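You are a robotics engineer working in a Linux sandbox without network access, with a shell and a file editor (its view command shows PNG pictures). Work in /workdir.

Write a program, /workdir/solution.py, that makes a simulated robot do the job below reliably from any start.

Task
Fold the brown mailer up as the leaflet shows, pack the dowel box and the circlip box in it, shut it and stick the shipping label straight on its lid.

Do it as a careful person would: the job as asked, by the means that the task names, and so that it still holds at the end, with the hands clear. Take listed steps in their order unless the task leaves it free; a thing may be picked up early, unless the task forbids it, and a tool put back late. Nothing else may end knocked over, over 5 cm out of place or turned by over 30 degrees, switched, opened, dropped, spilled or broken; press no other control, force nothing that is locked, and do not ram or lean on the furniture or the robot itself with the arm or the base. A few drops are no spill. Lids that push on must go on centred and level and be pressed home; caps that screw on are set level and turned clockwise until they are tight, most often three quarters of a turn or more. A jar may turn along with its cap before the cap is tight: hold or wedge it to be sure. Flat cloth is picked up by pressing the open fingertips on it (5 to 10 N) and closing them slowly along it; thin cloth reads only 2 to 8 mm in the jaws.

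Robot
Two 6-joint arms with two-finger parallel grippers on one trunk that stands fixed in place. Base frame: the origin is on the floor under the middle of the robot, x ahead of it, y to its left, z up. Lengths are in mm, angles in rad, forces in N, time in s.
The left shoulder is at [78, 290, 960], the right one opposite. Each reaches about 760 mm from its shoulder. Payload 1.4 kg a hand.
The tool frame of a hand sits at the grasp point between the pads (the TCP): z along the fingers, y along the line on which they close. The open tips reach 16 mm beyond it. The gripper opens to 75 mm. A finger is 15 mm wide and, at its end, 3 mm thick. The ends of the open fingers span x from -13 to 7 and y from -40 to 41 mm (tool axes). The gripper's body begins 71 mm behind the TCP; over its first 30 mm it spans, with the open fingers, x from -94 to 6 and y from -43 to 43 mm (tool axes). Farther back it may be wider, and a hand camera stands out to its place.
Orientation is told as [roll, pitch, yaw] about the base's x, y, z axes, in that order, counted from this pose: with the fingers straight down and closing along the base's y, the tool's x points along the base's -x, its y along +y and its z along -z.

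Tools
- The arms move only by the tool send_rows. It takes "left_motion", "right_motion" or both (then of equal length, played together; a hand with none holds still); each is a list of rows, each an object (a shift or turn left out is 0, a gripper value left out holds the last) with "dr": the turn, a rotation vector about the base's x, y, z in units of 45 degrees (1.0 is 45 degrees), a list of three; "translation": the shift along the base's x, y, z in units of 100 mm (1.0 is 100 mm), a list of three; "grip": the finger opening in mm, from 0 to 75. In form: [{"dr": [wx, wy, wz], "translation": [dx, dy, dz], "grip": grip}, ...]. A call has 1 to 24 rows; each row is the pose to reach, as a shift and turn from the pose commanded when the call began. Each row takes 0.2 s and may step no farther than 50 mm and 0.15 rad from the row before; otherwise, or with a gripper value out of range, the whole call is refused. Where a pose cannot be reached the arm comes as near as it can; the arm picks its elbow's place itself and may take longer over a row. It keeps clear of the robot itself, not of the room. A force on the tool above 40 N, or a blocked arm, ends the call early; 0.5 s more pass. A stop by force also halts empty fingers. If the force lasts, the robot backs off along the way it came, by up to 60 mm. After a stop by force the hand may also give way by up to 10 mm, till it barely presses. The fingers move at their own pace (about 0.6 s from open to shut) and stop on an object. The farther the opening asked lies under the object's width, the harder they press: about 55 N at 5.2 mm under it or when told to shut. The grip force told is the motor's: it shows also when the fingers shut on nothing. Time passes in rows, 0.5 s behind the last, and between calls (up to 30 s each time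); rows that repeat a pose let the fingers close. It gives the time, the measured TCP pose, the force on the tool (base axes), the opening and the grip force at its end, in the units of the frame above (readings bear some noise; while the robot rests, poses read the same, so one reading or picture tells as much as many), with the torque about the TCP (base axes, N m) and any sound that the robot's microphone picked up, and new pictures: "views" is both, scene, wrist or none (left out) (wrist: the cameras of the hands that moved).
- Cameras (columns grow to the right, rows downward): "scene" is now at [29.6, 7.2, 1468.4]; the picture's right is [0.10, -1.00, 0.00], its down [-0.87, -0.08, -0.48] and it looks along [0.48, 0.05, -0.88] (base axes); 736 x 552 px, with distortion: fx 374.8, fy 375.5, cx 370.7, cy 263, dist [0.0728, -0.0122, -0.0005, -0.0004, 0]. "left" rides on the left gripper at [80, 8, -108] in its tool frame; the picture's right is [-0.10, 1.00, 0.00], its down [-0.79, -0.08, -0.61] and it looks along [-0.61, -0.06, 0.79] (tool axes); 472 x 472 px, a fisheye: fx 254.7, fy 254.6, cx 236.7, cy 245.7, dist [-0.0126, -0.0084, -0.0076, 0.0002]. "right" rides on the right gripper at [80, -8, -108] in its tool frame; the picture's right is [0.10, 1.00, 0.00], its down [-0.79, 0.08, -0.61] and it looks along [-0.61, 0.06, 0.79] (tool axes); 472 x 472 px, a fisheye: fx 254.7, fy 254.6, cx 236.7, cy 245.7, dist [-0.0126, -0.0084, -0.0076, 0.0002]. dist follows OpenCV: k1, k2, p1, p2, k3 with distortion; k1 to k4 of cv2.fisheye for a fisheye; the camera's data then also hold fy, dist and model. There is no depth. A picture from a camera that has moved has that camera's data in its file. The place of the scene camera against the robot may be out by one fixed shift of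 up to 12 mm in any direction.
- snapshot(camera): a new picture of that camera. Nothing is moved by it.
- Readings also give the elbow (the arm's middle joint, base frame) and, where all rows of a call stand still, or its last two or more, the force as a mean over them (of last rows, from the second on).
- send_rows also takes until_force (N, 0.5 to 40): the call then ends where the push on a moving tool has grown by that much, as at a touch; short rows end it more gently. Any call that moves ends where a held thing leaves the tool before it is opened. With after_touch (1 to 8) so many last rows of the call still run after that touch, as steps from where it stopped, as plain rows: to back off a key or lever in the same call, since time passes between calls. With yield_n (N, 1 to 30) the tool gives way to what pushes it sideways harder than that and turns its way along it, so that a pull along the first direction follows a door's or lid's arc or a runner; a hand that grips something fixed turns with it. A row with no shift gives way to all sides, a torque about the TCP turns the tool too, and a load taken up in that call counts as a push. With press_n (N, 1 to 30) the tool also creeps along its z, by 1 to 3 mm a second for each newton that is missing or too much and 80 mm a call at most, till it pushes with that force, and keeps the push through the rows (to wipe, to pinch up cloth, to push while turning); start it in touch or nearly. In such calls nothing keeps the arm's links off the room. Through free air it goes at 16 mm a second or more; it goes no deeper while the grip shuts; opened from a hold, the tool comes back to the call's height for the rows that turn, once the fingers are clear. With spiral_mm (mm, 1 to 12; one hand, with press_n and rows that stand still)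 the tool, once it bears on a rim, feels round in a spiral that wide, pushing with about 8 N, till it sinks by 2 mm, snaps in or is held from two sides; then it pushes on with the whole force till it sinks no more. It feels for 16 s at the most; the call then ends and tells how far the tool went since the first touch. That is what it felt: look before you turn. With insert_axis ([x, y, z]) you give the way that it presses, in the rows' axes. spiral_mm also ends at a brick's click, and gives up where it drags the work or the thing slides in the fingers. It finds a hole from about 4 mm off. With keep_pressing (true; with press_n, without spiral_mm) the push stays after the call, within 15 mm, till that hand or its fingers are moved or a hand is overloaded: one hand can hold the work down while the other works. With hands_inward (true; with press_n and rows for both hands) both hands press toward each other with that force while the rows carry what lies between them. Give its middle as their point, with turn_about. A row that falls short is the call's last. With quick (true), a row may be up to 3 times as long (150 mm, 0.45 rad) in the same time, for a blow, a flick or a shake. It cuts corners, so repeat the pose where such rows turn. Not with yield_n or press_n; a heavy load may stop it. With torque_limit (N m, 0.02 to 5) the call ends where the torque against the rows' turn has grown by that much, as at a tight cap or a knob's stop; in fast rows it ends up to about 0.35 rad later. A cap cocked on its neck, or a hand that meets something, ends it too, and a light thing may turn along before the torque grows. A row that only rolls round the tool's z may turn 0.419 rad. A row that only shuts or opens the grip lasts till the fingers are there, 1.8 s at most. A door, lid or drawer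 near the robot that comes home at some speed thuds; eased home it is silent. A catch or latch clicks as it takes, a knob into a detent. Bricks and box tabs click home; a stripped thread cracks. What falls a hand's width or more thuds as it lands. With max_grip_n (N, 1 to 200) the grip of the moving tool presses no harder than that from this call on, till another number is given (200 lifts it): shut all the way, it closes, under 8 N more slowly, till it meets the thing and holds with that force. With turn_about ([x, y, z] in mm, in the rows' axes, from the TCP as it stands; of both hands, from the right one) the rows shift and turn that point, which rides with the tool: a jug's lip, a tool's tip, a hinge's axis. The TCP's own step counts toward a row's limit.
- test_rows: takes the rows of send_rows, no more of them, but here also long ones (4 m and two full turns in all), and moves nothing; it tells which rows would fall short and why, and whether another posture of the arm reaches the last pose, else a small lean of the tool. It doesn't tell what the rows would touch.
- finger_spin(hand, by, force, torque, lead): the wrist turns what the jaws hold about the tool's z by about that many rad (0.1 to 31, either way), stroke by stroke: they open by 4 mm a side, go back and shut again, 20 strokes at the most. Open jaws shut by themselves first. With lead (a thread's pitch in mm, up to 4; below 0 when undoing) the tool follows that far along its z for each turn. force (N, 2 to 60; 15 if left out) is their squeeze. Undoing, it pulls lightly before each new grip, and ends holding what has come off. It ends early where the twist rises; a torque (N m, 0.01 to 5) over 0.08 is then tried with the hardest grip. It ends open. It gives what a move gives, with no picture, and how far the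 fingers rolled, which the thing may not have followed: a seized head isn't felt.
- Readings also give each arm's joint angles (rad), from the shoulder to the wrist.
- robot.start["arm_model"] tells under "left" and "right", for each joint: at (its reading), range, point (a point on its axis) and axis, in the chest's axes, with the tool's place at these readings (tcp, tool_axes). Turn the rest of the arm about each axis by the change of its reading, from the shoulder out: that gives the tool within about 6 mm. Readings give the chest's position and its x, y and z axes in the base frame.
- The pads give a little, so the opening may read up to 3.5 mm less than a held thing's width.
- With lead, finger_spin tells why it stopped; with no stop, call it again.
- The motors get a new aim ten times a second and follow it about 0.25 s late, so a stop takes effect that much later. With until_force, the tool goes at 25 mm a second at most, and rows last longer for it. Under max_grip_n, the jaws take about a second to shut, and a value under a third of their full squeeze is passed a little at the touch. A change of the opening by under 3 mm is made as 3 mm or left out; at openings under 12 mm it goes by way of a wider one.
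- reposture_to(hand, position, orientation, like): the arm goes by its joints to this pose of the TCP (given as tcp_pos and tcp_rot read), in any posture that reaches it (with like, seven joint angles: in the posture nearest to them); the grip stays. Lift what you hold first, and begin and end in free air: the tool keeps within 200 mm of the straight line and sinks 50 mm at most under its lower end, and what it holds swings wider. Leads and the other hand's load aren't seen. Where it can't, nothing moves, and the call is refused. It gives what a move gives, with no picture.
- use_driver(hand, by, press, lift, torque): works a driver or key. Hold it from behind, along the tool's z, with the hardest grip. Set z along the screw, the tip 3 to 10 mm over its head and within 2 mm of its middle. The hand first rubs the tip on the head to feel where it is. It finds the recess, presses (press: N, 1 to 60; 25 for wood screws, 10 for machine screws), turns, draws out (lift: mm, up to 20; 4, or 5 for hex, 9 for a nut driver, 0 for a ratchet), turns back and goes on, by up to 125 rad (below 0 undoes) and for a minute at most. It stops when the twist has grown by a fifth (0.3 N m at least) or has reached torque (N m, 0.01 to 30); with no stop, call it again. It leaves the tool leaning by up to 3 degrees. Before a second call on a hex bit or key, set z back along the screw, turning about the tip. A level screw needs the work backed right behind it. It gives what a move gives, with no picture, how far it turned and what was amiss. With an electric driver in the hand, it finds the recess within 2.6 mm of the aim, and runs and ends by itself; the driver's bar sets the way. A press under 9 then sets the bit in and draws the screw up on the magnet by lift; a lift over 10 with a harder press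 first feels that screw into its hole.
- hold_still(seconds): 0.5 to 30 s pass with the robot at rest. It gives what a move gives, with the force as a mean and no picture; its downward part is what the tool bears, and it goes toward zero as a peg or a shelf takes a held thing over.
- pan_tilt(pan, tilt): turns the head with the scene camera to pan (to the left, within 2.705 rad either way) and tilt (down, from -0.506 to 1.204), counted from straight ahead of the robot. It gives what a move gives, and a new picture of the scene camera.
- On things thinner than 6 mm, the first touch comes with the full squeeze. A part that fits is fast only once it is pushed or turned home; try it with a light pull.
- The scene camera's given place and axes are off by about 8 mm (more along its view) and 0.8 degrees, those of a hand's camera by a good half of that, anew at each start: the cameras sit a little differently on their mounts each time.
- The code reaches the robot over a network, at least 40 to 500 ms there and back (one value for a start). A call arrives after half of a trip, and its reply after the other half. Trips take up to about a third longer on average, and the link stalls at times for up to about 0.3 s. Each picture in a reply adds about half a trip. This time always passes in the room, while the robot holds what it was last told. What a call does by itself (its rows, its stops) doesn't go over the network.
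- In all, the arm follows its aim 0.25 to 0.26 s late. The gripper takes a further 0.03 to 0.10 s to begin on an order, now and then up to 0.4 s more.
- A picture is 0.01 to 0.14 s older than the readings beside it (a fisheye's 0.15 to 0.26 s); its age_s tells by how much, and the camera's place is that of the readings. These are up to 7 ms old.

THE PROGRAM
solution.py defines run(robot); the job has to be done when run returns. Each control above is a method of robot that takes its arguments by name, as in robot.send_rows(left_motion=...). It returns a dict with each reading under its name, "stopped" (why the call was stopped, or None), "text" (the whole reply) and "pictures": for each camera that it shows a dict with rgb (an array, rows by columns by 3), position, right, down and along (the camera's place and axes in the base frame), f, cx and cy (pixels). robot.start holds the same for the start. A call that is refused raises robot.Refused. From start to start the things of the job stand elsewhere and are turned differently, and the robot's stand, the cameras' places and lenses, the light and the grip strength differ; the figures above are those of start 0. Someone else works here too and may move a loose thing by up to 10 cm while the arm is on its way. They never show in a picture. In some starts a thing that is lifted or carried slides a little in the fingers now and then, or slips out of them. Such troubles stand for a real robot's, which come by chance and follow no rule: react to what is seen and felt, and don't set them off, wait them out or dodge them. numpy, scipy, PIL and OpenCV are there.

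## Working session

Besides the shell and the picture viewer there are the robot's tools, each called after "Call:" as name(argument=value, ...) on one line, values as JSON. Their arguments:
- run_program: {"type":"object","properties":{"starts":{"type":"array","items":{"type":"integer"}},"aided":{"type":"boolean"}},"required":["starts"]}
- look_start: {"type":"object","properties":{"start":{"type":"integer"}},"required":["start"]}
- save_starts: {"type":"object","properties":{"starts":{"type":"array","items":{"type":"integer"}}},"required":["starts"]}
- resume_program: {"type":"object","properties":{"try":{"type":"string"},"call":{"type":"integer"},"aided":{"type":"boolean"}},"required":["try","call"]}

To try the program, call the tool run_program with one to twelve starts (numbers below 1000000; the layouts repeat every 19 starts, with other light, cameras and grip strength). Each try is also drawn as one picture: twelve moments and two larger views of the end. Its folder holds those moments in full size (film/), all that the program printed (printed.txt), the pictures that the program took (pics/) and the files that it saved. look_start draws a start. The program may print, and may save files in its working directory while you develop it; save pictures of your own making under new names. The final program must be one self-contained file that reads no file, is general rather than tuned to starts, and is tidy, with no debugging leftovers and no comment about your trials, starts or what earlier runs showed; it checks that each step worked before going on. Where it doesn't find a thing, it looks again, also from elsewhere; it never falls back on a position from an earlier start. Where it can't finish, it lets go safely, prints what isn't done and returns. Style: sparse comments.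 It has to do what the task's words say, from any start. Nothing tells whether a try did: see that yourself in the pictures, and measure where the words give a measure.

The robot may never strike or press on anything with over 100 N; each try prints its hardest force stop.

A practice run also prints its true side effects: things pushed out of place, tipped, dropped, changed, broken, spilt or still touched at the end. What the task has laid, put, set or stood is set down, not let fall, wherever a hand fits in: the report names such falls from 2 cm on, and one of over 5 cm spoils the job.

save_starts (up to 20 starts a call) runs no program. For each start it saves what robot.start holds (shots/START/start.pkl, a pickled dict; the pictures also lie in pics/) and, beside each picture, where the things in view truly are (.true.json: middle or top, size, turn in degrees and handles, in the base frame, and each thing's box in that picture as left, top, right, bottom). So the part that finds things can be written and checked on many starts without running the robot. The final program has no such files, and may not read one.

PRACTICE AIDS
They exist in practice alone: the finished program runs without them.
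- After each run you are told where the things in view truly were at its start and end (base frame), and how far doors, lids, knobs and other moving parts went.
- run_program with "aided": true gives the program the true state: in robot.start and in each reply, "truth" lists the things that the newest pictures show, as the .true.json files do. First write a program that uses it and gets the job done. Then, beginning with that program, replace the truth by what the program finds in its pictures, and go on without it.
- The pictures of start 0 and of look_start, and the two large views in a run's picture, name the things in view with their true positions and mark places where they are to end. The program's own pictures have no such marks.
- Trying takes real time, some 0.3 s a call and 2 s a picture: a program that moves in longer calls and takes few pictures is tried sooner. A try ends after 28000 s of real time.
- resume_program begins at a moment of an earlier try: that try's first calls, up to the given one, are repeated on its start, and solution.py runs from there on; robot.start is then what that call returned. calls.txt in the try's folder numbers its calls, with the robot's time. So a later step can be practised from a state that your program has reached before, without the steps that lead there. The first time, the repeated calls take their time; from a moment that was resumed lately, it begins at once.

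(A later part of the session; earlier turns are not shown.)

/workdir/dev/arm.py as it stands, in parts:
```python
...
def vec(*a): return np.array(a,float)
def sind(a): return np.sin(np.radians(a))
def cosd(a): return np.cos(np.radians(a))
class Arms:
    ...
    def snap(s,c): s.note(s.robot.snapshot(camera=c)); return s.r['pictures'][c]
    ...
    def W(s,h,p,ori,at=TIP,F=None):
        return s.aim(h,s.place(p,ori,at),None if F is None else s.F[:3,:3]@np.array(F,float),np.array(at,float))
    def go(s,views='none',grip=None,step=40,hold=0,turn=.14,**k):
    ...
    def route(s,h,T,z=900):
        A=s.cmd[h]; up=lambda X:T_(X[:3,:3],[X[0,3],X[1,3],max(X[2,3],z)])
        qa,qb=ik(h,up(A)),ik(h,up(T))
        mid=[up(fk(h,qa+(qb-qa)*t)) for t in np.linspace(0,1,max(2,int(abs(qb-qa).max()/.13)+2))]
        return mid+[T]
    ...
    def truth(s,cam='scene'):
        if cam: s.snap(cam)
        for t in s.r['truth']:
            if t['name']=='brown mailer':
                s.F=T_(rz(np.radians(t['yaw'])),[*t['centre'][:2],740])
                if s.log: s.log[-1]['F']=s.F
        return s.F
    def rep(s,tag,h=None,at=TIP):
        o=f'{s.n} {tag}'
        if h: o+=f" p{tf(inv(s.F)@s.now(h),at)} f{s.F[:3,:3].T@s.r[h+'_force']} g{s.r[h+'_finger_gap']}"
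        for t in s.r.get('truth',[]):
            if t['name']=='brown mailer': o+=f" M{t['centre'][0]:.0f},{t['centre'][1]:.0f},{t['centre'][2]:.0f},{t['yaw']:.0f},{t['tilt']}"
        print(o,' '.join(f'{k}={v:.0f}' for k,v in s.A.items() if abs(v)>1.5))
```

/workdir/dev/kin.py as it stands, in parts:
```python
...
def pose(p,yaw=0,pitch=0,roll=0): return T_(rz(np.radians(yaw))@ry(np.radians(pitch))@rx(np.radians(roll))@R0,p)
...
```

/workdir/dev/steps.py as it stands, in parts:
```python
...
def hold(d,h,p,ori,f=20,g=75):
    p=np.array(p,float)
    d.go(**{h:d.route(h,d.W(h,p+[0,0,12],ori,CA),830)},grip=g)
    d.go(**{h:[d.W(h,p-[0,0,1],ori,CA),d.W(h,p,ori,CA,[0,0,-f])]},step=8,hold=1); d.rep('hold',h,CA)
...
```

```bash
cd /workdir; cat dev/arm.py dev/steps.py dev/kin.py dev/geo.py
```

```text
from kin import *
import pickle,glob,os,re
np.set_printoptions(precision=1,suppress=True,linewidth=220)
KP=np.array([80,80,80,12,10,10.])
TIP=np.array([0,0,16.]); CA=np.array([7,0,16.])
OTHER={'left':'right','right':'left'}
def vec(*a): return np.array(a,float)
def sind(a): return np.sin(np.radians(a))
def cosd(a): return np.cos(np.radians(a))
class Arms:
    def __init__(s,robot):
        s.robot=robot; s.r=robot.start; s.cmd={h:readT(s.r,h) for h in SIDE}; s.log=[]; s.n=0; s.A={}
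        s.cal=pickle.load(open('/workdir/dev/cal0.pkl','rb')); s.F=np.eye(4)
        if s.r['time_s']>0: s.restore()
    def key(s,r): return np.r_[r['left_joint angles'],r['right_joint angles'],r['time_s']*.002]
    def restore(s):
        best=(9,)
        for f in sorted(glob.glob('/workdir/runs/*/cmd.pkl'))[::-1][:40]:
            for k,c,n,F in pickle.load(open(f,'rb')):
                e=abs(k-s.key(s.r)).max()
                if e<best[0]-1e-4: best=(e,c,n,F,f)
        e,s.cmd,s.n,s.F,f=best; print('restored',e,s.n,f)
    def note(s,r):
        s.n+=1; s.r={**s.r,**r}; s.r['pictures']=r.get('pictures',{})
        s.log.append(dict(r=s.r,cmd=dict(s.cmd),n=s.n,F=s.F))
        for t in r.get('truth',[]):
            if 'now' in t: s.A[''.join(w[0] for w in t['name'].split()[2:]) if t['name'].count(' ')>2 else 'lid']=t['now']
        odd=[l for l in r['text'].split('\n') if not l.startswith(('time_s','left_','right_','chest','head','stops so far','left joints','right joints'))]
        if odd and odd!=[''] and 'tcp' in r['text']: print(s.n,'!!',' | '.join(odd)[:260])
    def save(s):
        pickle.dump([(s.key(l['r']),l['cmd'],l['n'],l['F']) for l in s.log],open('cmd.pkl','wb'))
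        pickle.dump([l for l in s.log if l['r']['pictures']],open('log.pkl','wb'))
    def snap(s,c): s.note(s.robot.snapshot(camera=c)); return s.r['pictures'][c]
    def true(s,h,q):
        c=s.cal[h]; return T_(None,c['base'])@fk(h,q+c['off']+FLEX*grav(h,q))
    def now(s,h): return s.true(h,joints(s.r,h))
    def aim(s,h,T,F=None,at=TIP):
        c=s.cal[h]; q=ik(h,T_(None,-c['base'])@T)
        assert q is not None,('unreach',h,T[:3,3])
        dq=-c['off']-FLEX*grav(h,q)
        if F is not None: dq=dq+jac(h,q).T@np.r_[F,np.cross(T[:3,:3]@at,F)]/1000/KP
        q=q+dq
        if min((q-LO).min(),(HI-q).min())<0 or q[2]<.4: print('LIMIT',h,T[:3,3].round(),np.degrees(q).round())
        return fk(h,q)
    def place(s,p,ori,at=TIP): return s.F@T_(rz(np.pi/2))@pose(rz(-np.pi/2)@np.array(p,float),*ori)@T_(None,-np.array(at,float))
    def W(s,h,p,ori,at=TIP,F=None):
        return s.aim(h,s.place(p,ori,at),None if F is None else s.F[:3,:3]@np.array(F,float),np.array(at,float))
    def go(s,views='none',grip=None,step=40,hold=0,turn=.14,**k):
        paths={h:k.pop(h) for h in SIDE if h in k}
        paths={h:(v if isinstance(v,list) else [v]) for h,v in paths.items()}
        prev=dict(s.cmd); seq={h:[] for h in paths}; gs=[]
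        M=len(next(iter(paths.values()))); grips=grip if isinstance(grip,list) else [grip]*M; g0=None
        for i in range(M):
            n=1
            for h in paths:
                A,B=prev[h],paths[h][i]
                n=max(n,int(np.ceil(max(np.linalg.norm(B[:3,3]-A[:3,3])/step,np.linalg.norm(logR(B[:3,:3]@A[:3,:3].T))/turn))))
            for h in paths:
                A,B=prev[h],paths[h][i]; w=logR(B[:3,:3]@A[:3,:3].T)
                seq[h]+=[T_(rv(w*j/n)@A[:3,:3],A[:3,3]+(B[:3,3]-A[:3,3])*j/n) for j in range(1,n+1)]; prev[h]=B
            g=grips[i]; gs+=[g if g is None or g0 is None else g0+(g-g0)*j/n for j in range(1,n+1)]; g0=g
        for h in seq: seq[h]+=[seq[h][-1]]*hold
        gs+=[gs[-1]]*hold
        for a in range(0,len(gs),24):
            arg={}
            for h in seq:
                C=s.cmd[h]
                arg[h+'_motion']=[dict(translation=((T[:3,3]-C[:3,3])/100).tolist(),dr=(logR(T[:3,:3]@C[:3,:3].T)/(np.pi/4)).tolist(),**({} if g is None else {'grip':float(g)})) for T,g in zip(seq[h][a:a+24],gs[a:a+24])]
                s.cmd[h]=seq[h][a:a+24][-1]
            r=s.robot.send_rows(views=views if a+24>=len(gs) else 'none',**arg,**k)
            for h in seq:
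                if 'now the measured' in r['text'] or h+' hand out of reach' in r['text']: s.cmd[h]=readT(r,h)
            s.note(r)
            if r['stopped']: break
        return s.r
    def route(s,h,T,z=900):
        A=s.cmd[h]; up=lambda X:T_(X[:3,:3],[X[0,3],X[1,3],max(X[2,3],z)])
        qa,qb=ik(h,up(A)),ik(h,up(T))
        mid=[up(fk(h,qa+(qb-qa)*t)) for t in np.linspace(0,1,max(2,int(abs(qb-qa).max()/.13)+2))]
        return mid+[T]
    def travel(s,h,T,z=900,**k): return s.go(**{h:s.route(h,T,z)},**k)
    def truth(s,cam='scene'):
        if cam: s.snap(cam)
        for t in s.r['truth']:
            if t['name']=='brown mailer':
                s.F=T_(rz(np.radians(t['yaw'])),[*t['centre'][:2],740])
                if s.log: s.log[-1]['F']=s.F
        return s.F
    def rep(s,tag,h=None,at=TIP):
        o=f'{s.n} {tag}'
        if h: o+=f" p{tf(inv(s.F)@s.now(h),at)} f{s.F[:3,:3].T@s.r[h+'_force']} g{s.r[h+'_finger_gap']}"
        for t in s.r.get('truth',[]):
            if t['name']=='brown mailer': o+=f" M{t['centre'][0]:.0f},{t['centre'][1]:.0f},{t['centre'][2]:.0f},{t['yaw']:.0f},{t['tilt']}"
        print(o,' '.join(f'{k}={v:.0f}' for k,v in s.A.items() if abs(v)>1.5))
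from arm import *
import time
def drag(d,G,pts,f=6,gain=1.45):
    F0=d.F; c=np.mean([pts[h] for h in pts],0)
    a=logR(G[:3,:3]@F0[:3,:3].T)[2]*gain; p0=tf(F0,c); p1=p0+(tf(G,c)-p0)*gain; n=int(abs(a)/.1)+1
    at=lambda h,t:p0+(p1-p0)*t+rz(a*t)@(tf(F0,pts[h])-p0)
    P=lambda h,t,z,F=None:d.aim(h,pose(at(h,t)+[0,0,z],-50*SIDE[h],-20)@T_(None,-CA),F,CA)
    u=lambda h,t:(lambda v:v/(np.linalg.norm(v)+1e-9))(at(h,t+.01)-at(h,t))
    d.go(**{h:[P(h,0,40),P(h,0,10)] for h in pts},grip=0)
    d.go(**{h:[P(h,0,0),P(h,0,0,vec(0,0,-f))]+[P(h,t,0,u(h,t)*f*.5+[0,0,-f]) for t in np.linspace(0,1,n+1)]+[P(h,1,0,vec(0,0,-1)),P(h,1,25)] for h in pts},step=14); d.rep('dragged')
    if type(d.robot).__name__=='Fake': d.robot.tr[0].update(centre=G[:3,3],yaw=np.degrees(np.arctan2(G[1,0],G[0,0])))
    d.truth(None)
def hold(d,h,p,ori,f=20,g=75):
    p=np.array(p,float)
    d.go(**{h:d.route(h,d.W(h,p+[0,0,12],ori,CA),830)},grip=g)
    d.go(**{h:[d.W(h,p-[0,0,1],ori,CA),d.W(h,p,ori,CA,[0,0,-f])]},step=8,hold=1); d.rep('hold',h,CA)
def wrap(body):
    def run(robot):
        d=Arms(robot); t=time.time()
        try: body(d)
        finally: d.save(); print('real',round(time.time()-t))
    return run
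from geo import *
R0=np.diag([-1.,1,-1])
SIDE={'left':1,'right':-1}
LO=np.array([-2.5,-1.535,0.035,-1.535,-1.535,-2.059]); HI=np.array([2.5,2.059,3.054,1.535,1.535,2.059])
def rx(a): c,s=np.cos(a),np.sin(a); return np.array([[1,0,0],[0,c,-s],[0,s,c]])
def ry(a): c,s=np.cos(a),np.sin(a); return np.array([[c,0,s],[0,1,0],[-s,0,c]])
def rz(a): c,s=np.cos(a),np.sin(a); return np.array([[c,-s,0],[s,c,0],[0,0,1]])
def logR(R): return Rot.from_matrix(R).as_rotvec()
def joints(r,h):
    a=r[h+'_joint angles']; s=SIDE[h]
    return np.array([-s*a[0],a[1],a[3],a[4],s*(a[5]-np.pi/2),s*a[6]])
def chain(h,q):
    Y=rz(q[0]); b=np.array([60,300.*SIDE[h],960]); sh=b+Y[:,0]*20
    el=sh+Y@ry(q[1])@[0,0,264]
    wp=el+Y@ry(q[1]+q[2]-np.pi/2)@[245,0,60]
    A=Y@ry(q[1]+q[2]+q[3]-np.pi); w=wp-74*A[:,2]
    B=A@rx(q[4]); R=B@rz(q[5])@R0
    return np.array([b,sh,el,wp,w,w]),np.array([[0,0,1],Y[:,1],Y[:,1],Y[:,1],A[:,0],B[:,2]]),T_(R,w+R@[44,0,166.3])
def fk(h,q): return chain(h,q)[2]
def jac(h,q):
    p,a,T=chain(h,q); return np.vstack([np.cross(a,T[:3,3]-p).T,a.T])
def ik(h,T):
    R=T[:3,:3]; w=T[:3,3]-R@[44,0,166.3]-[60,300.*SIDE[h],960]
    q0=np.arctan2(w[1],w[0]); M=rz(-q0)@R@R0
    q4=np.arcsin(np.clip(-M[1,2],-1,1)); pit=np.arctan2(M[0,2],M[2,2]); q5=np.arctan2(M[1,0],M[1,1])
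    x=np.hypot(w[0],w[1])-20+74*np.sin(pit); z=w[2]+74*np.cos(pit)
    L=np.hypot(245,60); d=np.hypot(x,z); c=(d*d-264**2-L*L)/(2*264*L)
    if abs(c)>1: return None
    e=np.arccos(c); q1=np.arctan2(x,z)-np.arctan2(L*np.sin(e),264+L*c); q2=e+np.arctan2(60,245)
    return np.array([q0,q1,q2,pit+np.pi-q1-q2,q4,q5])
def margin(h,T):
    q=ik(h,T)
    if q is None: return -1.
    return min((q-LO).min(),(HI-q).min(),q[2]-0.35)
def readT(r,h): return T_(Rot.from_euler('xyz',r[h+'_tcp_rot']).as_matrix()@R0,r[h+'_tcp_pos'])
def pose(p,yaw=0,pitch=0,roll=0): return T_(rz(np.radians(yaw))@ry(np.radians(pitch))@rx(np.radians(roll))@R0,p)
def grav(h,q):
    p,a,T=chain(h,q)
    c=np.array([(p[1]+p[2])/2,(p[2]+p[3])/2,(p[3]+p[4])/2,p[4],tf(T,[-40,0,-100])]); m=np.array([1.2,.85,.4,.35,.55])
    return np.array([0]+[np.cross(((c[j-1:]-p[j])*m[j-1:,None]).sum(0),[0,0,-9.81e-3])@a[j] for j in range(1,6)])
FLEX=np.array([1.5,1.5,1.5,12,12,12])*1e-3
import numpy as np, cv2, json
from scipy.spatial.transform import Rotation as Rot
def loadpic(path):
    d=json.load(open(path[:-4]+'.json'))
    d={k:(np.array(v,float) if isinstance(v,list) else v) for k,v in d.items()}
    d['rgb']=cv2.imread(path)[:,:,::-1].copy()
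    return d
def T_(R=None,p=None):
    T=np.eye(4)
    if R is not None: T[:3,:3]=R
    if p is not None: T[:3,3]=p
    return T
def ortho(R):
    u,_,v=np.linalg.svd(R); return u@v
def camT(pic): return T_(ortho(np.array([pic['right'],pic['down'],pic['along']],float).T),pic['position'])
def inv(T): return T_(T[:3,:3].T,-T[:3,:3].T@T[:3,3])
def tf(T,P): return np.asarray(P,float)@T[:3,:3].T+T[:3,3]
def rv(w): return Rot.from_rotvec(w).as_matrix()
def rz(a): return rv([0,0,a])
def projc(pic,Q):
    k=pic['dist']; x,y,z=Q[...,0],Q[...,1],Q[...,2]
    if pic['model']=='fisheye':
        r=np.hypot(x,y)+1e-9; t=np.arctan2(r,z); t2=t*t
        s=t*(1+t2*(k[0]+t2*(k[1]+t2*(k[2]+t2*k[3]))))/r
        s=np.where(t>1.35,1e3/r,s)
        a,b=x*s,y*s
    else:
        z=np.maximum(z,1e-3); a,b=x/z,y/z; r2=np.minimum(a*a+b*b,2.5)
        s=1+r2*(k[0]+r2*(k[1]+r2*k[4]))
        a,b=a*s+2*k[2]*a*b+k[3]*(r2+2*a*a), b*s+k[2]*(r2+2*b*b)+2*k[3]*a*b
    return np.stack([pic['f']*a+pic['cx'],pic['fy']*b+pic['cy']],-1)
def proj(pic,P,T=None):
    return projc(pic,tf(inv(camT(pic) if T is None else T),P))
def rect(pic,F,xr,yr,s,T=None):
    xs=np.arange(xr[0],xr[1],1/s); ys=np.arange(yr[1],yr[0],-1/s)
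    X,Y=np.meshgrid(xs,ys); P=np.stack([X,Y,0*X],-1)
    uv=proj(pic,tf(F,P),T).astype(np.float32)
    return cv2.remap(pic['rgb'],uv[...,0],uv[...,1],cv2.INTER_CUBIC)
```

```bash
cd /workdir; cat solution.py dev/dry.py dev/body.py dev/flat.py show.py
```

```text
import sys; sys.path.insert(0,'/workdir/dev')
from steps import *
@wrap
def run(d):
    d.truth(None)
    h='right'; out=vec(.346,.938,0); X=114
    at=vec(7,-37.5,16); e=vec(X,195+(129.5-X)*.369,0); ori=(64,-8,6); f=6
    d.go(right=d.W(h,e+out*7+[0,0,40],ori,at),views='wrist')
    P=[d.W(h,e+out*7+[0,0,8],ori,at)]+[d.W(h,e+out*7,ori,at,[0,0,-3])]*2+[d.W(h,e,ori,at,-out*(f+1)+[0,0,-2.5])]*2+[d.W(h,e+[0,0,z],ori,at,-out*f) for z in(2,7,12,17,22)]
    d.go(right=P,step=12,hold=1); d.rep('pick',h,at)
    U=lambda b:vec(0,cosd(b),sind(b)); R=e[1]-115
    for aa in((20,25,30),(35,40,45),(50,55,60),(65,70,75,80)):
        d.go(right=[d.W(h,vec(X,115,1)+U(b)*R,(64,-8-(b-15)*.35,6),at,-U(b*.6)*6-[1,0,0]) for b in aa],step=7); d.rep(f'up {aa[-1]}',h,at)
    d.snap('right')
    d.go(right=[d.W(h,[X+5,150,110],(64,-30,6),at),d.W(h,[X+60,190,110],(64,-30,6),at)],views='both'); d.rep('off',h,at)
# usage: dry.py [try call]  - kinematic dry run of solution.py
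import sys,os,runpy; sys.path.insert(0,'/workdir/dev')
from arm import *
import body
class Refused(Exception): pass
class Fake:
    Refused=Refused
    def __init__(s):
        s.start=pickle.load(open('/workdir/shots/0/start.pkl','rb')); s.t=0; s.n=0
        s.tr=[dict(name='brown mailer',centre=[323,43,741],yaw=-91,tilt=0)]
        s.cmd={h:readT(s.start,h) for h in SIDE}; s.g={h:75 for h in SIDE}
        if len(sys.argv)>2:
            f=glob.glob(f'/workdir/runs/{sys.argv[1]}*/cmd.pkl')[0]
            k,s.cmd,s.n,F=[x for x in pickle.load(open(f,'rb')) if x[2]==int(sys.argv[2])][0]
            s.tr[0].update(centre=[*F[:2,3],741],yaw=np.degrees(np.arctan2(F[1,0],F[0,0])))
            s.cmd=dict(s.cmd); s.start={**s.reply(),'left_joint angles':k[:7],'right_joint angles':k[7:14],'time_s':k[14]/.002}
        if os.environ.get('M'): x,y,a=map(float,os.environ['M'].split(',')); s.tr[0].update(centre=[x,y,741],yaw=a)
        s.start['truth']=s.tr
    def reply(s):
        r=dict(stopped=None,text='',time_s=s.t,pictures={c:None for c in('scene','left','right')},truth=s.tr)
        for h,e in SIDE.items():
            T=s.cmd[h]; q=ik(h,T)
            if q is None: q=np.zeros(6)
            r.update({h+'_tcp_pos':T[:3,3],h+'_tcp_rot':Rot.from_matrix(T[:3,:3]@R0).as_euler('xyz'),h+'_force':np.zeros(3),h+'_moment':np.zeros(3),h+'_finger_gap':s.g[h],h+'_grip_force':0,h+'_joint angles':[-e*q[0],q[1],0,q[2],q[3],e*q[4]+np.pi/2,e*q[5]]})
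        return r
    def snapshot(s,camera): s.n+=1; return s.reply()
    def hold_still(s,seconds): s.n+=1; return s.reply()
    def send_rows(s,left_motion=None,right_motion=None,**k):
        s.n+=1; C=dict(s.cmd); rows={h:m for h,m in(('left',left_motion),('right',right_motion)) if m}; N=len(next(iter(rows.values()))); s.t+=.2*N+.5; worst=99; low=999; plate=99
        for i in range(N):
            for h,m in rows.items():
                T=T_(rv(np.array(m[i]['dr'])*np.pi/4)@C[h][:3,:3],C[h][:3,3]+np.array(m[i]['translation'])*100); P=s.cmd[h]
                assert np.linalg.norm(T[:3,3]-P[:3,3])<=50 and np.linalg.norm(logR(T[:3,:3]@P[:3,:3].T))<=.15
                s.cmd[h]=T; s.g[h]=m[i].get('grip',s.g[h])
                if margin(h,T)<0: print('DRY limit',s.n,i,h,None if ik(h,T) is None else np.degrees(ik(h,T)).round())
            if i%2==0 or i==N-1:
              try:
                cl={h:body.cloud(h,Arms.true(s,h,ik(h,s.cmd[h])),s.g[h]) for h in SIDE}; worst=min(worst,body.gap(cl['left'],cl['right']))
                for h in rows:
                    P=np.vstack(cl[h]); low=min(low,P[len(body.FING)*2:,2].min()-740)
                    plate=min(plate,np.hypot(np.maximum(P[:,0]-160,0),np.maximum(abs(P[:,2]-885)-8,0)).min())
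              except TypeError: pass
        if worst<20 or low<15 or plate<25: print(f'DRY call {s.n}: hands gap {worst:.0f} body height {low:.0f} plate {plate:.0f}')
        return s.reply()
Fake.cal=pickle.load(open('/workdir/dev/cal0.pkl','rb'))
os.chdir('/tmp'); f=Fake()
if not os.environ.get('V'): Arms.rep=lambda *a,**k:None
runpy.run_path('/workdir/solution.py')['run'](f); print('dry ok',f.n,'calls',round(f.t),'s')
from kin import *
from scipy.spatial import ConvexHull, cKDTree
def hullpts(V,step=6):
    V=np.array(V,float); out=[]
    for a,b,c in V[ConvexHull(V).simplices]:
        n=int(max(np.linalg.norm(a-b),np.linalg.norm(a-c),np.linalg.norm(b-c))/step)+1
        out+=[a+(b-a)*i/n+(c-a)*j/n for i in range(n+1) for j in range(n+1-i)]
    return np.unique(np.round(np.array(out)/2)*2,axis=0)
def boxp(x,y,z): return hullpts([(a,b,c) for a in x for b in y for c in z])
FING=np.vstack([hullpts([(7,0,16),(-13,0,13),(7,3,16),(-13,3,13),(7,0,-9),(6,9,-9),(-33,0,-9),(-33,5,-9)],3),hullpts([(7,0,-9),(6,9,-9),(-33,0,-9),(-33,5,-9),(6,0,-52),(6,28,-52),(-94,0,-50),(-94,12,-50),(-40,28,-52)],4),boxp((6,-94),(0,33),(-52,-71))])
def cyl(a,b,r,step=8):
    a,b=np.array(a,float),np.array(b,float); d=b-a; u=np.cross(d,[.3,.5,.8]); u/=np.linalg.norm(u); v=np.cross(d,u); v/=np.linalg.norm(v)
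    th=np.arange(0,6.28,step/r); ring=np.outer(np.cos(th),u)*r+np.outer(np.sin(th),v)*r
    return np.vstack([ring+a+d*t for t in np.linspace(0,1,int(np.linalg.norm(d)/step)+2)]+[ring*k+e for k in(.1,.5) for e in(a,b)])
BODY=np.vstack([boxp((6,-94),(-43,43),(-71,-85)),cyl((-44,0,-80),(-44,0,-195),30),cyl((-14,0,-120),(80,0,-120),6),boxp((70,102),(-20,20),(-100,-136))])
def handpts(g): return np.vstack([FING+[0,g/2,0],FING*[1,-1,1]-[0,g/2,0],BODY])
def cloud(h,T,g):
    q=ik(h,T); p,a,_=chain(h,q); x=a[4]
    return tf(T,handpts(g)),np.vstack([cyl(p[4]+x*30,p[4]+x*100,33),cyl(p[4]+x*60,p[3]+x*60,30),cyl(p[3]-a[3]*38,p[3]+a[3]*38,36),cyl(p[3],p[2]+(p[3]-p[2])*.1,36)])
def gap(A,B): return cKDTree(np.vstack(A)).query(np.vstack(B))[0].min()
from kin import *
from scipy.optimize import least_squares
from scipy.ndimage import map_coordinates
EDGES=[[(10,-114.5),(85,-114.5)],[(85,-113.5),(110,-112.5),(135,-98),(135,-61.5)],[(137,-55.5),(149.5,-55.5)],[(150,-51),(215.5,-48.5)],[(215.5,-17),(215.5,0)],[(215.5,0),(215.5,17)],[(215.5,48.5),(150,51)],[(149.5,55.5),(137,55.5)],[(135,61.5),(135,98),(110,112.5),(94,113)],[(100,127),(115,143),(129.5,163),(129.5,195),(79,214)],[(74,222),(74,255),(68.5,267.5),(56,273),(0,273)]]
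def samples():
    P=[];N=[]
    for e in EDGES:
        e=np.array(e,float)
        for a,b in zip(e[:-1],e[1:]):
            L=np.linalg.norm(b-a); t=(b-a)/L; n=np.array([t[1],-t[0]])
            for s in np.linspace(3,L-3,max(2,int(L/4))):
                p=a+t*s; P+=[p,p*[-1,1]]; N+=[n,n*[-1,1]]
    z=np.zeros(len(P)); return np.c_[P,z+3],np.c_[N,z]
P,N=samples()
def fitflat(pic,T,rngs=(30,20,12,8,5,4)):
    im=pic['rgb'].astype(np.float32); card=cv2.GaussianBlur((im[...,0]-im[...,2]),(0,0),0.7); lum=cv2.GaussianBlur(im.mean(-1),(0,0),.7)
    for rng in rngs:
        low=((T[:3,3]-P)*N).sum(1)>0
        PP=P-np.outer(low,[0,0,0])
        s=np.linspace(-rng,rng,41)
        uv=proj(pic,PP[:,None]+N[:,None]*s[None,:,None],T); v=map_coordinates(card,[uv[...,1],uv[...,0]],order=1,cval=99)
        hi=v[:,:20].max(1); lo=v[:,20:].min(1)
        g=v[:,:-4]-v[:,4:]; k=g.argmax(1); ok=(hi>35)&(hi<98)&(lo<15)&(k>0)&(k<36)
        w=np.maximum(g-0.5*g.max(1)[:,None],0)*(abs(np.arange(37)-k[:,None])<9)+1e-9
        off=(w*s[2:-2]).sum(1)/w.sum(1)
        uv0=proj(pic,PP+N*off[:,None],T)
        t=proj(pic,PP+N*off[:,None]+np.cross(N,[0,0,1]),T)-uv0; n=np.c_[t[:,1],-t[:,0]]; n/=np.linalg.norm(n,axis=1)[:,None]
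        f=lambda x:(((proj(pic,PP,T@T_(rv(x[:3]),x[3:]))-uv0)*n).sum(1))[ok]
        r=least_squares(f,np.zeros(6),loss='cauchy',f_scale=rng/8,x_scale=[.01]*3+[2]*3)
        T=T@T_(rv(r.x[:3]),r.x[3:])
    return T,r.jac.T@r.jac,(abs(r.fun)<1).sum(),np.median(abs(r.fun))
# show.py run cols scale [spec...]  spec = n or n+cam letter (s/l/r) [:x0,y0,x1,y1]; no spec = all
import sys,glob,pickle,cv2,numpy as np,os
if os.path.exists('v/a.png'): os.remove('v/a.png')
log=pickle.load(open(glob.glob(f'runs/{sys.argv[1]}*/log.pkl')[0],'rb')); cols,sc=int(sys.argv[2]),float(sys.argv[3])
P={f"{l['n']}{c[0]}":p['rgb'] for l in log for c,p in l['r']['pictures'].items()}; print(list(P))
ims=[]
for sp in sys.argv[4:] or P:
    k,*c=sp.split(':')
    for kk in ([k] if k in P else [x for x in P if x[:-1]==k or x[-1]==k]):
        im=P[kk][:,:,::-1]
        if c: a=list(map(int,c[0].split(','))); im=im[a[1]:a[3],a[0]:a[2]]
        elif kk[-1]=='s': im=im[30:400,130:602]
        else: im=im[:370]
        im=cv2.resize(im,None,fx=sc,fy=sc,interpolation=cv2.INTER_CUBIC if sc>1 else cv2.INTER_AREA); cv2.putText(im,kk,(4,16),0,.6,(0,255,255),2); ims.append(im)
H=max(i.shape[0] for i in ims);W=max(i.shape[1] for i in ims); M=np.zeros(((len(ims)+cols-1)//cols*H,cols*W,3),np.uint8)
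for k,i in enumerate(ims): M[k//cols*H:k//cols*H+i.shape[0],k%cols*W:k%cols*W+i.shape[1]]=i
cv2.imwrite('v/a.png',M)
```

View /workdir/start0/pics/000_scene.png

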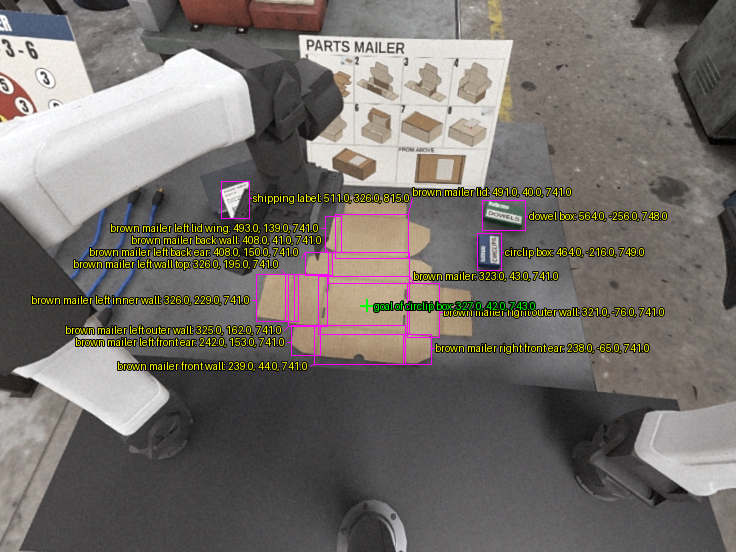

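```bash
cd /workdir; ls v runs/022_start0 runs/022_start0/* | head -80; cat runs/022_start0/printed.txt; cat shots/0/pics/*scene*.true.json | head -c 6000
```

```text
runs/022_start0/calls.txt
runs/022_start0/cmd.pkl
runs/022_start0/film.png
runs/022_start0/log.pkl
runs/022_start0/printed.txt
runs/022_start0/solution.py

runs/022_start0:
calls.txt
cmd.pkl
film
film.png
log.pkl
pics
printed.txt
solution.py

runs/022_start0/film:
00_14s.png
01_14s.png
02_24s.png
03_24s.png
04_24s.png
05_30s.png
06_30s.png
07_32s.png
08_32s.png
09_32s.png
10_32s.png
11_32s.png

runs/022_start0/pics:
011_right.json
011_right.png
019_right.json
019_right.png
020_right.json
020_right.png
020_scene.json
020_scene.png

v:
a.png
b.png
m0.jpg
m12.jpg
m18.jpg
m6.jpg
restored 0.0 7 /workdir/runs/018_start0/cmd.pkl
9 pick p[114.5 194.1  15.3] f[ 0.3  7.1 -1.1] g74.9 M356,78,742,-113,0 rlw=3 lid=3 bw=4
10 up 30 p[116.4 187.9  36.2] f[-0.7  6.5  0.2] g74.9 M355,77,742,-114,0 rlw=7 lid=7 bw=8
11 up 45 p[117.4 180.2  54.3] f[1.  7.6 1.2] g74.9 M355,77,741,-114,0 rlw=11 lid=12 bw=12
12 up 60 p[117.5 169.3  70.4] f[0.6 7.4 2. ] g74.9 M354,77,741,-114,0 rlw=14 lid=20 bw=14
13 up 80 p[117.2 131.9  82.2] f[-0.   4.9  3.7] g74.9 M354,77,741,-114,0 rlw=14 lid=68
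15 off p[172.6 192.9 109.5] f[ 0.5 -1.5  0.3] g74.9 M354,77,742,-114,0 lid=68
real 18
{"time_s": 0.0, "things": [{"name": "brown mailer", "centre": [323.0, 43.0, 741.0], "size": [176.0, 108.0, 3.0], "yaw": -91.0, "tilt": 0, "foot_top_z": [740.0, 743.0], "box": [318, 276, 409, 334]}, {"name": "dowel box", "centre": [564.0, -256.0, 748.0], "size": [85.0, 50.0, 17.0], "yaw": -102.0, "tilt": 0, "foot_top_z": [740.0, 757.0], "box": [482, 200, 525, 230]}, {"name": "brown mailer inside", "top": [327.0, 42.0, 743.0], "size": [132.0, 81.0], "yaw": -91.0}, {"name": "circlip box", "centre": [464.0, -216.0, 749.0], "size": [75.0, 45.0, 18.0], "yaw": -3.0, "tilt": 0, "foot_top_z": [740.0, 758.0], "box": [477, 233, 501, 270]}, {"name": "shipping label", "centre": [511.0, 326.0, 815.0], "size": [60.0, 80.0, 0.0], "yaw": -60.0, "tilt": 0, "foot_top_z": [815.0, 816.0], "box": [221, 181, 249, 218]}, {"name": "brown mailer left outer wall", "centre": [325.0, 162.0, 741.0], "moves": "turns", "axis": [1.0, -0.02, 0.0], "pivot": [325.0, 131.0, 741.0], "now": -0.0, "shut_open": [90.0, 0.0], "box": [288, 274, 327, 326]}, {"name": "brown mailer left wall top", "centre": [326.0, 195.0, 741.0], "moves": "turns", "axis": [1.0, -0.02, 0.0], "pivot": [326.0, 192.0, 741.0], "now": 0.0, "shut_open": [90.0, 0.0], "box": [285, 274, 298, 321]}, {"name": "brown mailer left front ear", "centre": [242.0, 153.0, 741.0], "handles": [[246.0, 171.0, 741.0]], "moves": "turns", "axis": [1.0, -0.02, 0.0], "pivot": [239.0, 129.0, 741.0], "now": -0.0, "shut_open": [90.0, 0.0], "box": [291, 325, 320, 355]}, {"name": "brown mailer left inner wall", "centre": [326.0, 229.0, 741.0], "handles": [[327.0, 251.0, 741.0]], "moves": "turns", "axis": [1.0, -0.02, 0.0], "pivot": [326.0, 199.0, 741.0], "now": 0.0, "shut_open": [90.0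, 0.0], "box": [256, 274, 294, 321]}, {"name": "brown mailer left back ear", "centre": [408.0, 150.0, 741.0], "handles": [[404.0, 168.0, 741.0]], "moves": "turns", "axis": [1.0, -0.02, 0.0], "pivot": [410.0, 126.0, 741.0], "now": 0.0, "shut_open": [90.0, 0.0], "box": [305, 252, 332, 275]}, {"name": "brown mailer front wall", "centre": [239.0, 44.0, 741.0], "moves": "turns", "axis": [0.02, 1.0, 0.0], "pivot": [269.0, 43.0, 741.0], "now": 0.0, "shut_open": [90.0, 0.0], "box": [314, 325, 405, 364]}, {"name": "brown mailer back wall", "centre": [408.0, 41.0, 741.0], "moves": "turns", "axis": [-0.02, -1.0, 0.0], "pivot": [377.0, 42.0, 741.0], "now": -0.0, "shut_open": [90.0, 0.0], "box": [328, 252, 409, 283]}, {"name": "brown mailer left lid wing", "centre": [493.0, 139.0, 741.0], "handles": [[504.0, 161.0, 741.0]], "moves": "turns", "axis": [1.0, -0.02, 0.0], "pivot": [490.0, 117.0, 741.0], "now": 0.0, "shut_open": [90.0, 0.0], "box": [325, 216, 341, 252]}, {"name": "brown mailer lid", "centre": [491.0, 40.0, 741.0], "moves": "turns", "axis": [-0.02, -1.0, 0.0], "pivot": [438.0, 41.0, 741.0], "now": -0.0, "shut_open": [90.0, 0.0], "box": [335, 214, 408, 258]}, {"name": "brown mailer right front ear", "centre": [238.0, -65.0, 741.0], "handles": [[242.0, -83.0, 741.0]], "moves": "turns", "axis": [-1.0, 0.02, 0.0], "pivot": [236.0, -41.0, 741.0], "now": -0.0, "shut_open": [90.0, 0.0], "box": [403, 334, 431, 364]}, {"name": "brown mailer right outer wall", "centre": [321.0, -76.0, 741.0], "moves": "turns", "axis": [-1.0, 0.02, 0.0], "pivot": [322.0, -46.0, 741.0], "now": -0.0, "shut_open": [90.0, 0.0], "box": [407, 283, 439, 337]}]}
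```

View /workdir/runs/022_start0/film.png

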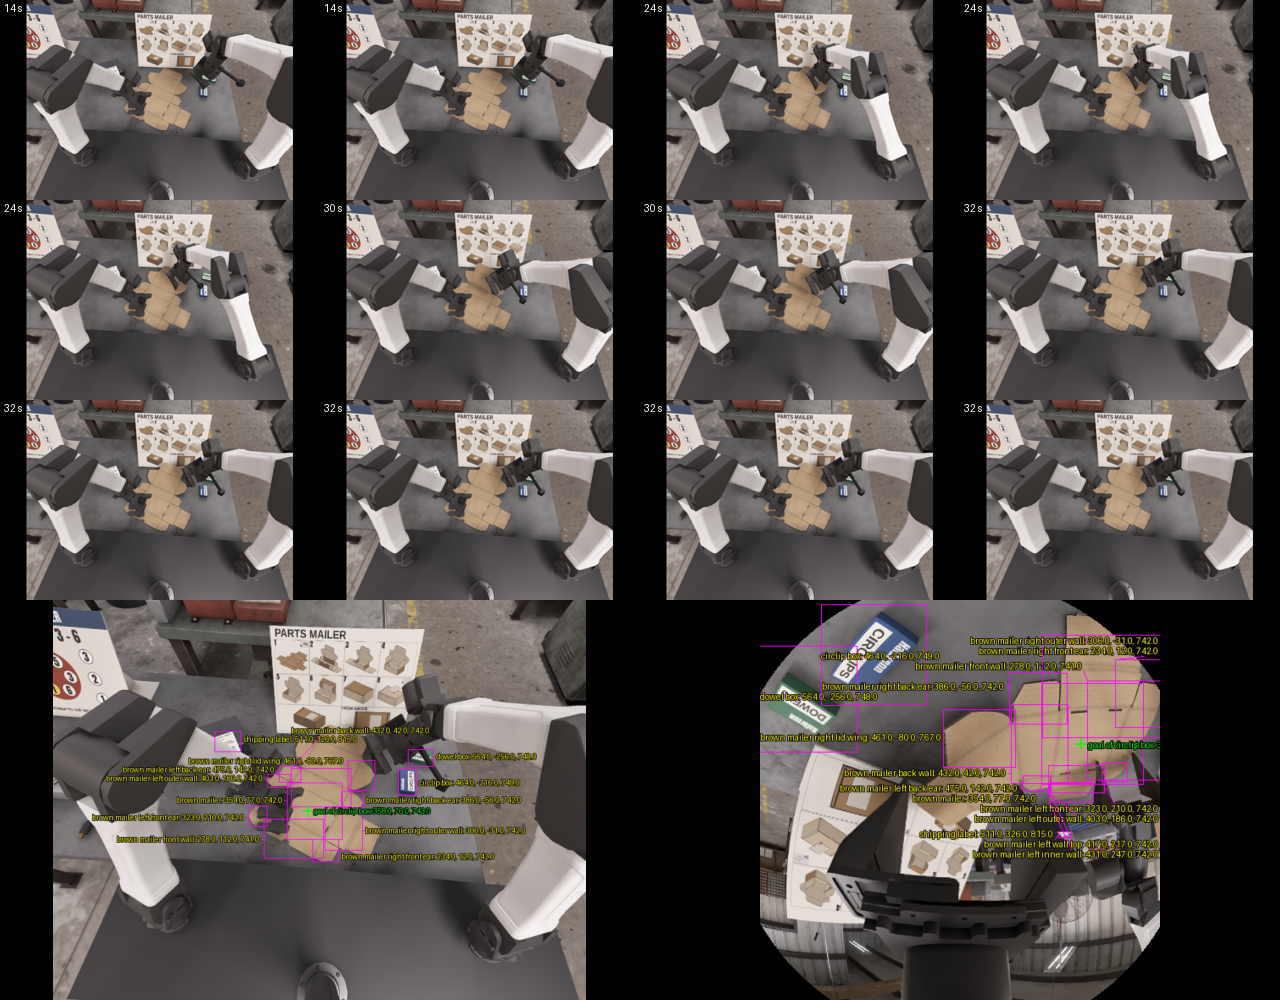

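```bash
cd /workdir; cat runs/022_start0/calls.txt; cat runs/018_start0/solution.py; python3 -c "
import sys; sys.path.insert(0,'dev')
from geo import *
import pickle,glob
for f in sorted(glob.glob('runs/*/log.pkl')): 
    L=pickle.load(open(f,'rb')); print(f,[(l['n'],list(l['r']['pictures'])) if 'n' in l else '?' for l in L][:10])
" 2>&1 | cut -c1-250
```

```text
1 2.5 s send_rows
2 2.8 s snapshot
3 4.8 s send_rows
4 9.8 s send_rows
5 11.8 s send_rows
6 14.1 s send_rows
7 16.9 s send_rows
8 18.8 s send_rows
9 23.5 s send_rows
10 25.1 s send_rows
11 26.5 s send_rows
12 27.9 s send_rows
13 29.5 s send_rows
14 29.9 s snapshot
15 31.7 s send_rows
import sys; sys.path.insert(0,'/workdir/dev')
from steps import *
@wrap
def run(d):
    d.go(left=pose([330,250,900],-60,-20),right=pose([330,-200,900],60,-20),grip=0)
    d.truth()
    pts={'left':vec(-125,20,3),'right':vec(125,20,3)}
    drag(d,T_(rz(np.radians(-113)),[350,75,740]),pts)
    d.go(left=pose([330,200,900],-80,-20),right=pose([420,-200,900],50,-10),grip=75)
    hold(d,'left',(-40,-67,3),(-80,-30,0))
    d.truth(None)
    h='right'; pit=-8; ori=(70,pit,8); at=vec(7,-37.5,16); e=vec(108,203,0); out=vec(.346,.938,0)
    d.go(right=[d.W(h,e+out*10+[0,0,60],ori,at),d.W(h,e+out*10+[0,0,6],ori,at)])
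    d.go(right=[d.W(h,e+out*10,ori,at,[0,0,-3])]*2+[d.W(h,e,ori,at,-out*7+[0,0,-2])],step=8,hold=1,views='wrist'); d.rep('edge',h,at)
    def E(a):
        b=a*.65; return vec(108,54+61*cosd(a)+88*cosd(a+b),61*sind(a)+88*sind(a+b))
    for aa in((1,3,6,10),(15,20,25),(30,35,40),(45,50,55,60)):
        d.go(right=[d.W(h,E(a),(70,pit-min(a,40)*.4,8+min(a,30)*.3),at,-out*max(1.5,5-a*.25)) for a in aa],step=7,views='wrist'); d.rep(f'up {aa[-1]}',h,at)
    d.snap('scene')
runs/003_start0/log.pkl [(1, []), (2, ['left']), (3, ['left']), (4, ['left']), (5, ['left']), (6, ['left']), (7, ['left']), (8, ['left']), (9, ['left']), (10, ['left'])]
runs/004_start0/log.pkl [(1, []), (2, []), (3, ['scene']), (4, ['scene']), (5, ['scene']), (6, ['scene']), (7, []), (8, ['scene']), (9, []), (10, [])]
runs/005_start0/log.pkl [(1, []), (2, []), (3, []), (4, []), (5, []), (6, ['scene', 'right']), (7, ['scene']), (8, ['scene']), (9, ['scene']), (10, ['scene', 'right'])]
runs/006_start0/log.pkl [(1, []), (2, []), (3, []), (4, []), (5, []), (6, ['right']), (7, ['right']), (8, ['right']), (9, ['right']), (10, ['right'])]
runs/007_start0/log.pkl [(1, []), (2, []), (3, []), (4, []), (5, []), (6, ['right']), (7, ['right']), (8, ['right']), (9, ['right']), (10, ['right'])]
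runs/008_start0/log.pkl [(1, []), (2, []), (3, []), (4, []), (5, []), (6, ['left']), (7, ['left']), (8, ['left']), (9, ['left']), (10, ['left'])]
runs/009_start0/log.pkl [(1, []), (2, []), (3, []), (4, []), (5, []), (6, ['left']), (7, []), (8, []), (9, []), (10, ['left'])]
runs/010_start0/log.pkl [(1, []), (2, []), (3, []), (4, []), (5, []), (6, ['left']), (7, ['left']), (8, ['left']), (9, ['left']), (10, ['left'])]
runs/011_start0/log.pkl [(1, []), (2, []), (3, []), (4, []), (5, []), (6, ['left']), (7, []), (8, ['left']), (9, []), (10, ['left'])]
runs/012_start0/log.pkl [(1, ['left']), (2, ['left']), (3, ['left']), (4, ['left']), (5, ['left']), (6, ['left']), (7, ['left']), (8, ['left']), (9, ['left']), (10, ['left'])]
runs/013_start0/log.pkl [(2, ['scene']), (5, ['left']), (6, ['left']), (7, ['left']), (8, ['left']), (9, ['left'])]
runs/014_start0/log.pkl [(2, ['scene'])]
runs/016_start0/log.pkl []
runs/017_start0/log.pkl [(19, ['right']), (20, ['right']), (21, ['right'])]
runs/018_start0/log.pkl [(2, ['scene']), (9, ['right']), (10, ['right']), (11, ['right']), (12, ['right']), (13, ['right']), (14, ['scene'])]
runs/019_start0/log.pkl [(2, ['scene']), (5, ['right'])]
runs/020_start0/log.pkl [(8, ['right']), (10, ['right']), (13, ['right']), (16, ['right'])]
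runs/021_start0/log.pkl [(8, ['right']), (10, ['right']), (11, ['right']), (12, ['right']), (13, ['right']), (14, ['scene'])]
runs/022_start0/log.pkl [(8, ['right']), (14, ['right']), (15, ['scene', 'right'])]
```

```bash
cd /workdir; python3 - <<'E'
import glob,pickle,cv2,numpy as np
for f in sorted(glob.glob('runs/00[23]*/pics/*.png')): print(f,end=' ')
E
python3 -c "
from PIL import Image
print(Image.open('/workdir/v/b.png').size)"; ls pics | head
```

```text
runs/002_start0/pics/000_left.png runs/002_start0/pics/000_right.png runs/002_start0/pics/000_scene.png runs/002_start0/pics/001_left.png runs/002_start0/pics/001_scene.png runs/002_start0/pics/002_left.png runs/002_start0/pics/003_left.png runs/002_start0/pics/003_scene.png runs/002_start0/pics/005_right.png runs/002_start0/pics/005_scene.png runs/002_start0/pics/006_left.png runs/002_start0/pics/007_right.png runs/002_start0/pics/007_scene.png runs/002_start0/pics/008_left.png runs/003_start0/pics/000_left.png runs/003_start0/pics/000_right.png runs/003_start0/pics/000_scene.png runs/003_start0/pics/002_left.png runs/003_start0/pics/004_left.png runs/003_start0/pics/006_left.png runs/003_start0/pics/007_left.png runs/003_start0/pics/009_left.png runs/003_start0/pics/010_left.png runs/003_start0/pics/012_left.png runs/003_start0/pics/013_left.png runs/003_start0/pics/015_left.png runs/003_start0/pics/017_left.png runs/003_start0/pics/018_left.png runs/003_start0/pics/020_left.png runs/003_start0/pics/021_left.png runs/003_start0/pics/022_left.png runs/003_start0/pics/024_left.png runs/003_start0/pics/025_left.png runs/003_start0/pics/026_left.png runs/003_start0/pics/028_left.png runs/003_start0/pics/029_left.png runs/003_start0/pics/031_left.png runs/003_start0/pics/032_left.png runs/003_start0/pics/034_left.png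 runs/003_start0/pics/035_left.png runs/003_start0/pics/037_left.png runs/003_start0/pics/038_left.png runs/003_start0/pics/040_left.png runs/003_start0/pics/044_right.png runs/003_start0/pics/046_right.png runs/003_start0/pics/047_right.png runs/003_start0/pics/049_right.png runs/003_start0/pics/050_right.png runs/003_start0/pics/051_right.png runs/003_start0/pics/053_right.png runs/003_start0/pics/054_right.png runs/003_start0/pics/056_right.png runs/003_start0/pics/057_right.png runs/003_start0/pics/059_right.png runs/003_start0/pics/060_right.png runs/003_start0/pics/062_right.png runs/003_start0/pics/063_right.png runs/003_start0/pics/065_right.png runs/003_start0/pics/066_right.png runs/003_start0/pics/067_right.png runs/003_start0/pics/069_right.png runs/003_start0/pics/070_right.png runs/003_start0/pics/071_right.png runs/003_start0/pics/073_right.png runs/003_start0/pics/074_right.png runs/003_start0/pics/075_right.png runs/003_start0/pics/076_right.png runs/003_start0/pics/078_right.png runs/003_start0/pics/079_right.png runs/003_start0/pics/081_scene.png (1914, 1436)
```

```bash
cd /workdir; python3 - <<'E'
import cv2,numpy as np
ims=[cv2.resize(cv2.imread(f'runs/002_start0/pics/{n}.png')[:472,:472],(472,472)) for n in ('005_right','006_left','007_right')]
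cv2.imwrite('v/a.png',np.hstack(ims))
E
```

```text
(no output)
```

View /workdir/v/a.png

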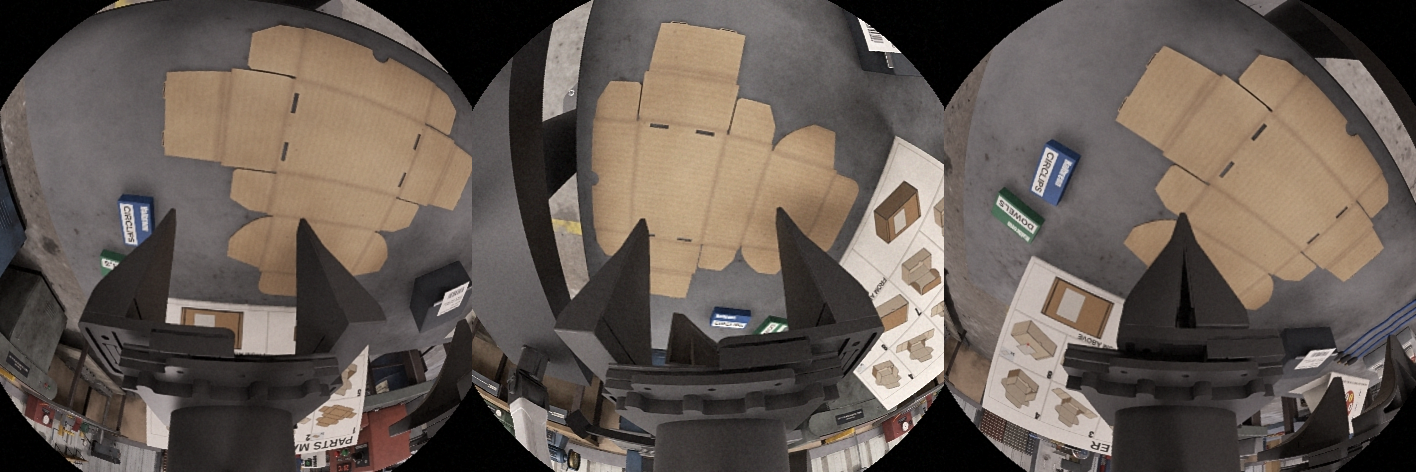

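```bash
cd /workdir
cat >> dev/steps.py <<'E'
def lift_edge(d,h,e,out,yaw,s,pitch=-8,f=6):
    at=vec(7,-37.5*s,16); ori=(yaw-6*s,pitch,6*s)
    d.go(**{h:d.route(h,d.W(h,e+out*7+[0,0,25],ori,at),830)},grip=75)
    P=[d.W(h,e+out*7+[0,0,8],ori,at)]+[d.W(h,e+out*7,ori,at,[0,0,-3])]*2+[d.W(h,e,ori,at,-out*(f+1)+[0,0,-2.5])]*2+[d.W(h,e+[0,0,z],ori,at,-out*f) for z in(2,7,12,17,22)]
    d.go(**{h:P},step=12,hold=1); d.rep('pick',h,at)
    return at,ori
def front(d):
    h='left'; X=-45
    at,ori=lift_edge(d,h,vec(X,-114.5,0),vec(0,-1,0),-90,1)
    P=[d.W(h,[X,-54-60.5*cosd(a),60.5*sind(a)-dp],(-96+6*t,-8-22*t,6+4*t),at,[0,f,0]) for a,dp,f,t in((30,3,5,.2),(45,7,4,.4),(60,13,3,.6),(75,17,3,.8),(90,17,3,1))]
    d.go(left=P,step=8); d.rep('up',h,at)
    N=lambda a:vec(0,sind(a),cosd(a)); U=lambda a:vec(0,-cosd(a),sind(a))
    d.go(left=[d.W(h,vec(X,-54,1.5)+U(a)*40-N(a)*2,(-90,-30,10+(a-90)*.12),at,N(a)*4) for a in(110,130,150,170)],step=8); d.rep('over',h,at)
    p=vec(X,-18,7)
    d.go(left=[d.W(h,p,(-90,-30,20),vec(7,-g/2,16),[0,0,-f]) for g,f in((75,10),(50,10),(25,10),(0,12),(0,20))],grip=[75,50,25,0,0],hold=1); d.rep('flat',h,CA)
E
cat > solution.py <<'E'
import sys; sys.path.insert(0,'/workdir/dev')
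from steps import *
@wrap
def run(d):
    d.go(left=pose([330,200,900],-80,-20),right=pose([380,-150,900],50,-20),grip=75)
    d.truth(None)
    hold(d,'right',(70,65,3),(85,-35,0))
    front(d)
    d.snap('scene')
E
python3 dev/dry.py 018 4; M=356,78,-113 python3 dev/dry.py 018 4
```

```text
restored 0.0 4 /workdir/runs/018_start0/cmd.pkl
DRY call 8: hands gap 62 body height 111 plate 23
real 3
dry ok 13 calls 20 s
restored 0.0 4 /workdir/runs/018_start0/cmd.pkl
DRY call 8: hands gap 62 body height 111 plate 23
real 3
dry ok 13 calls 20 s
```

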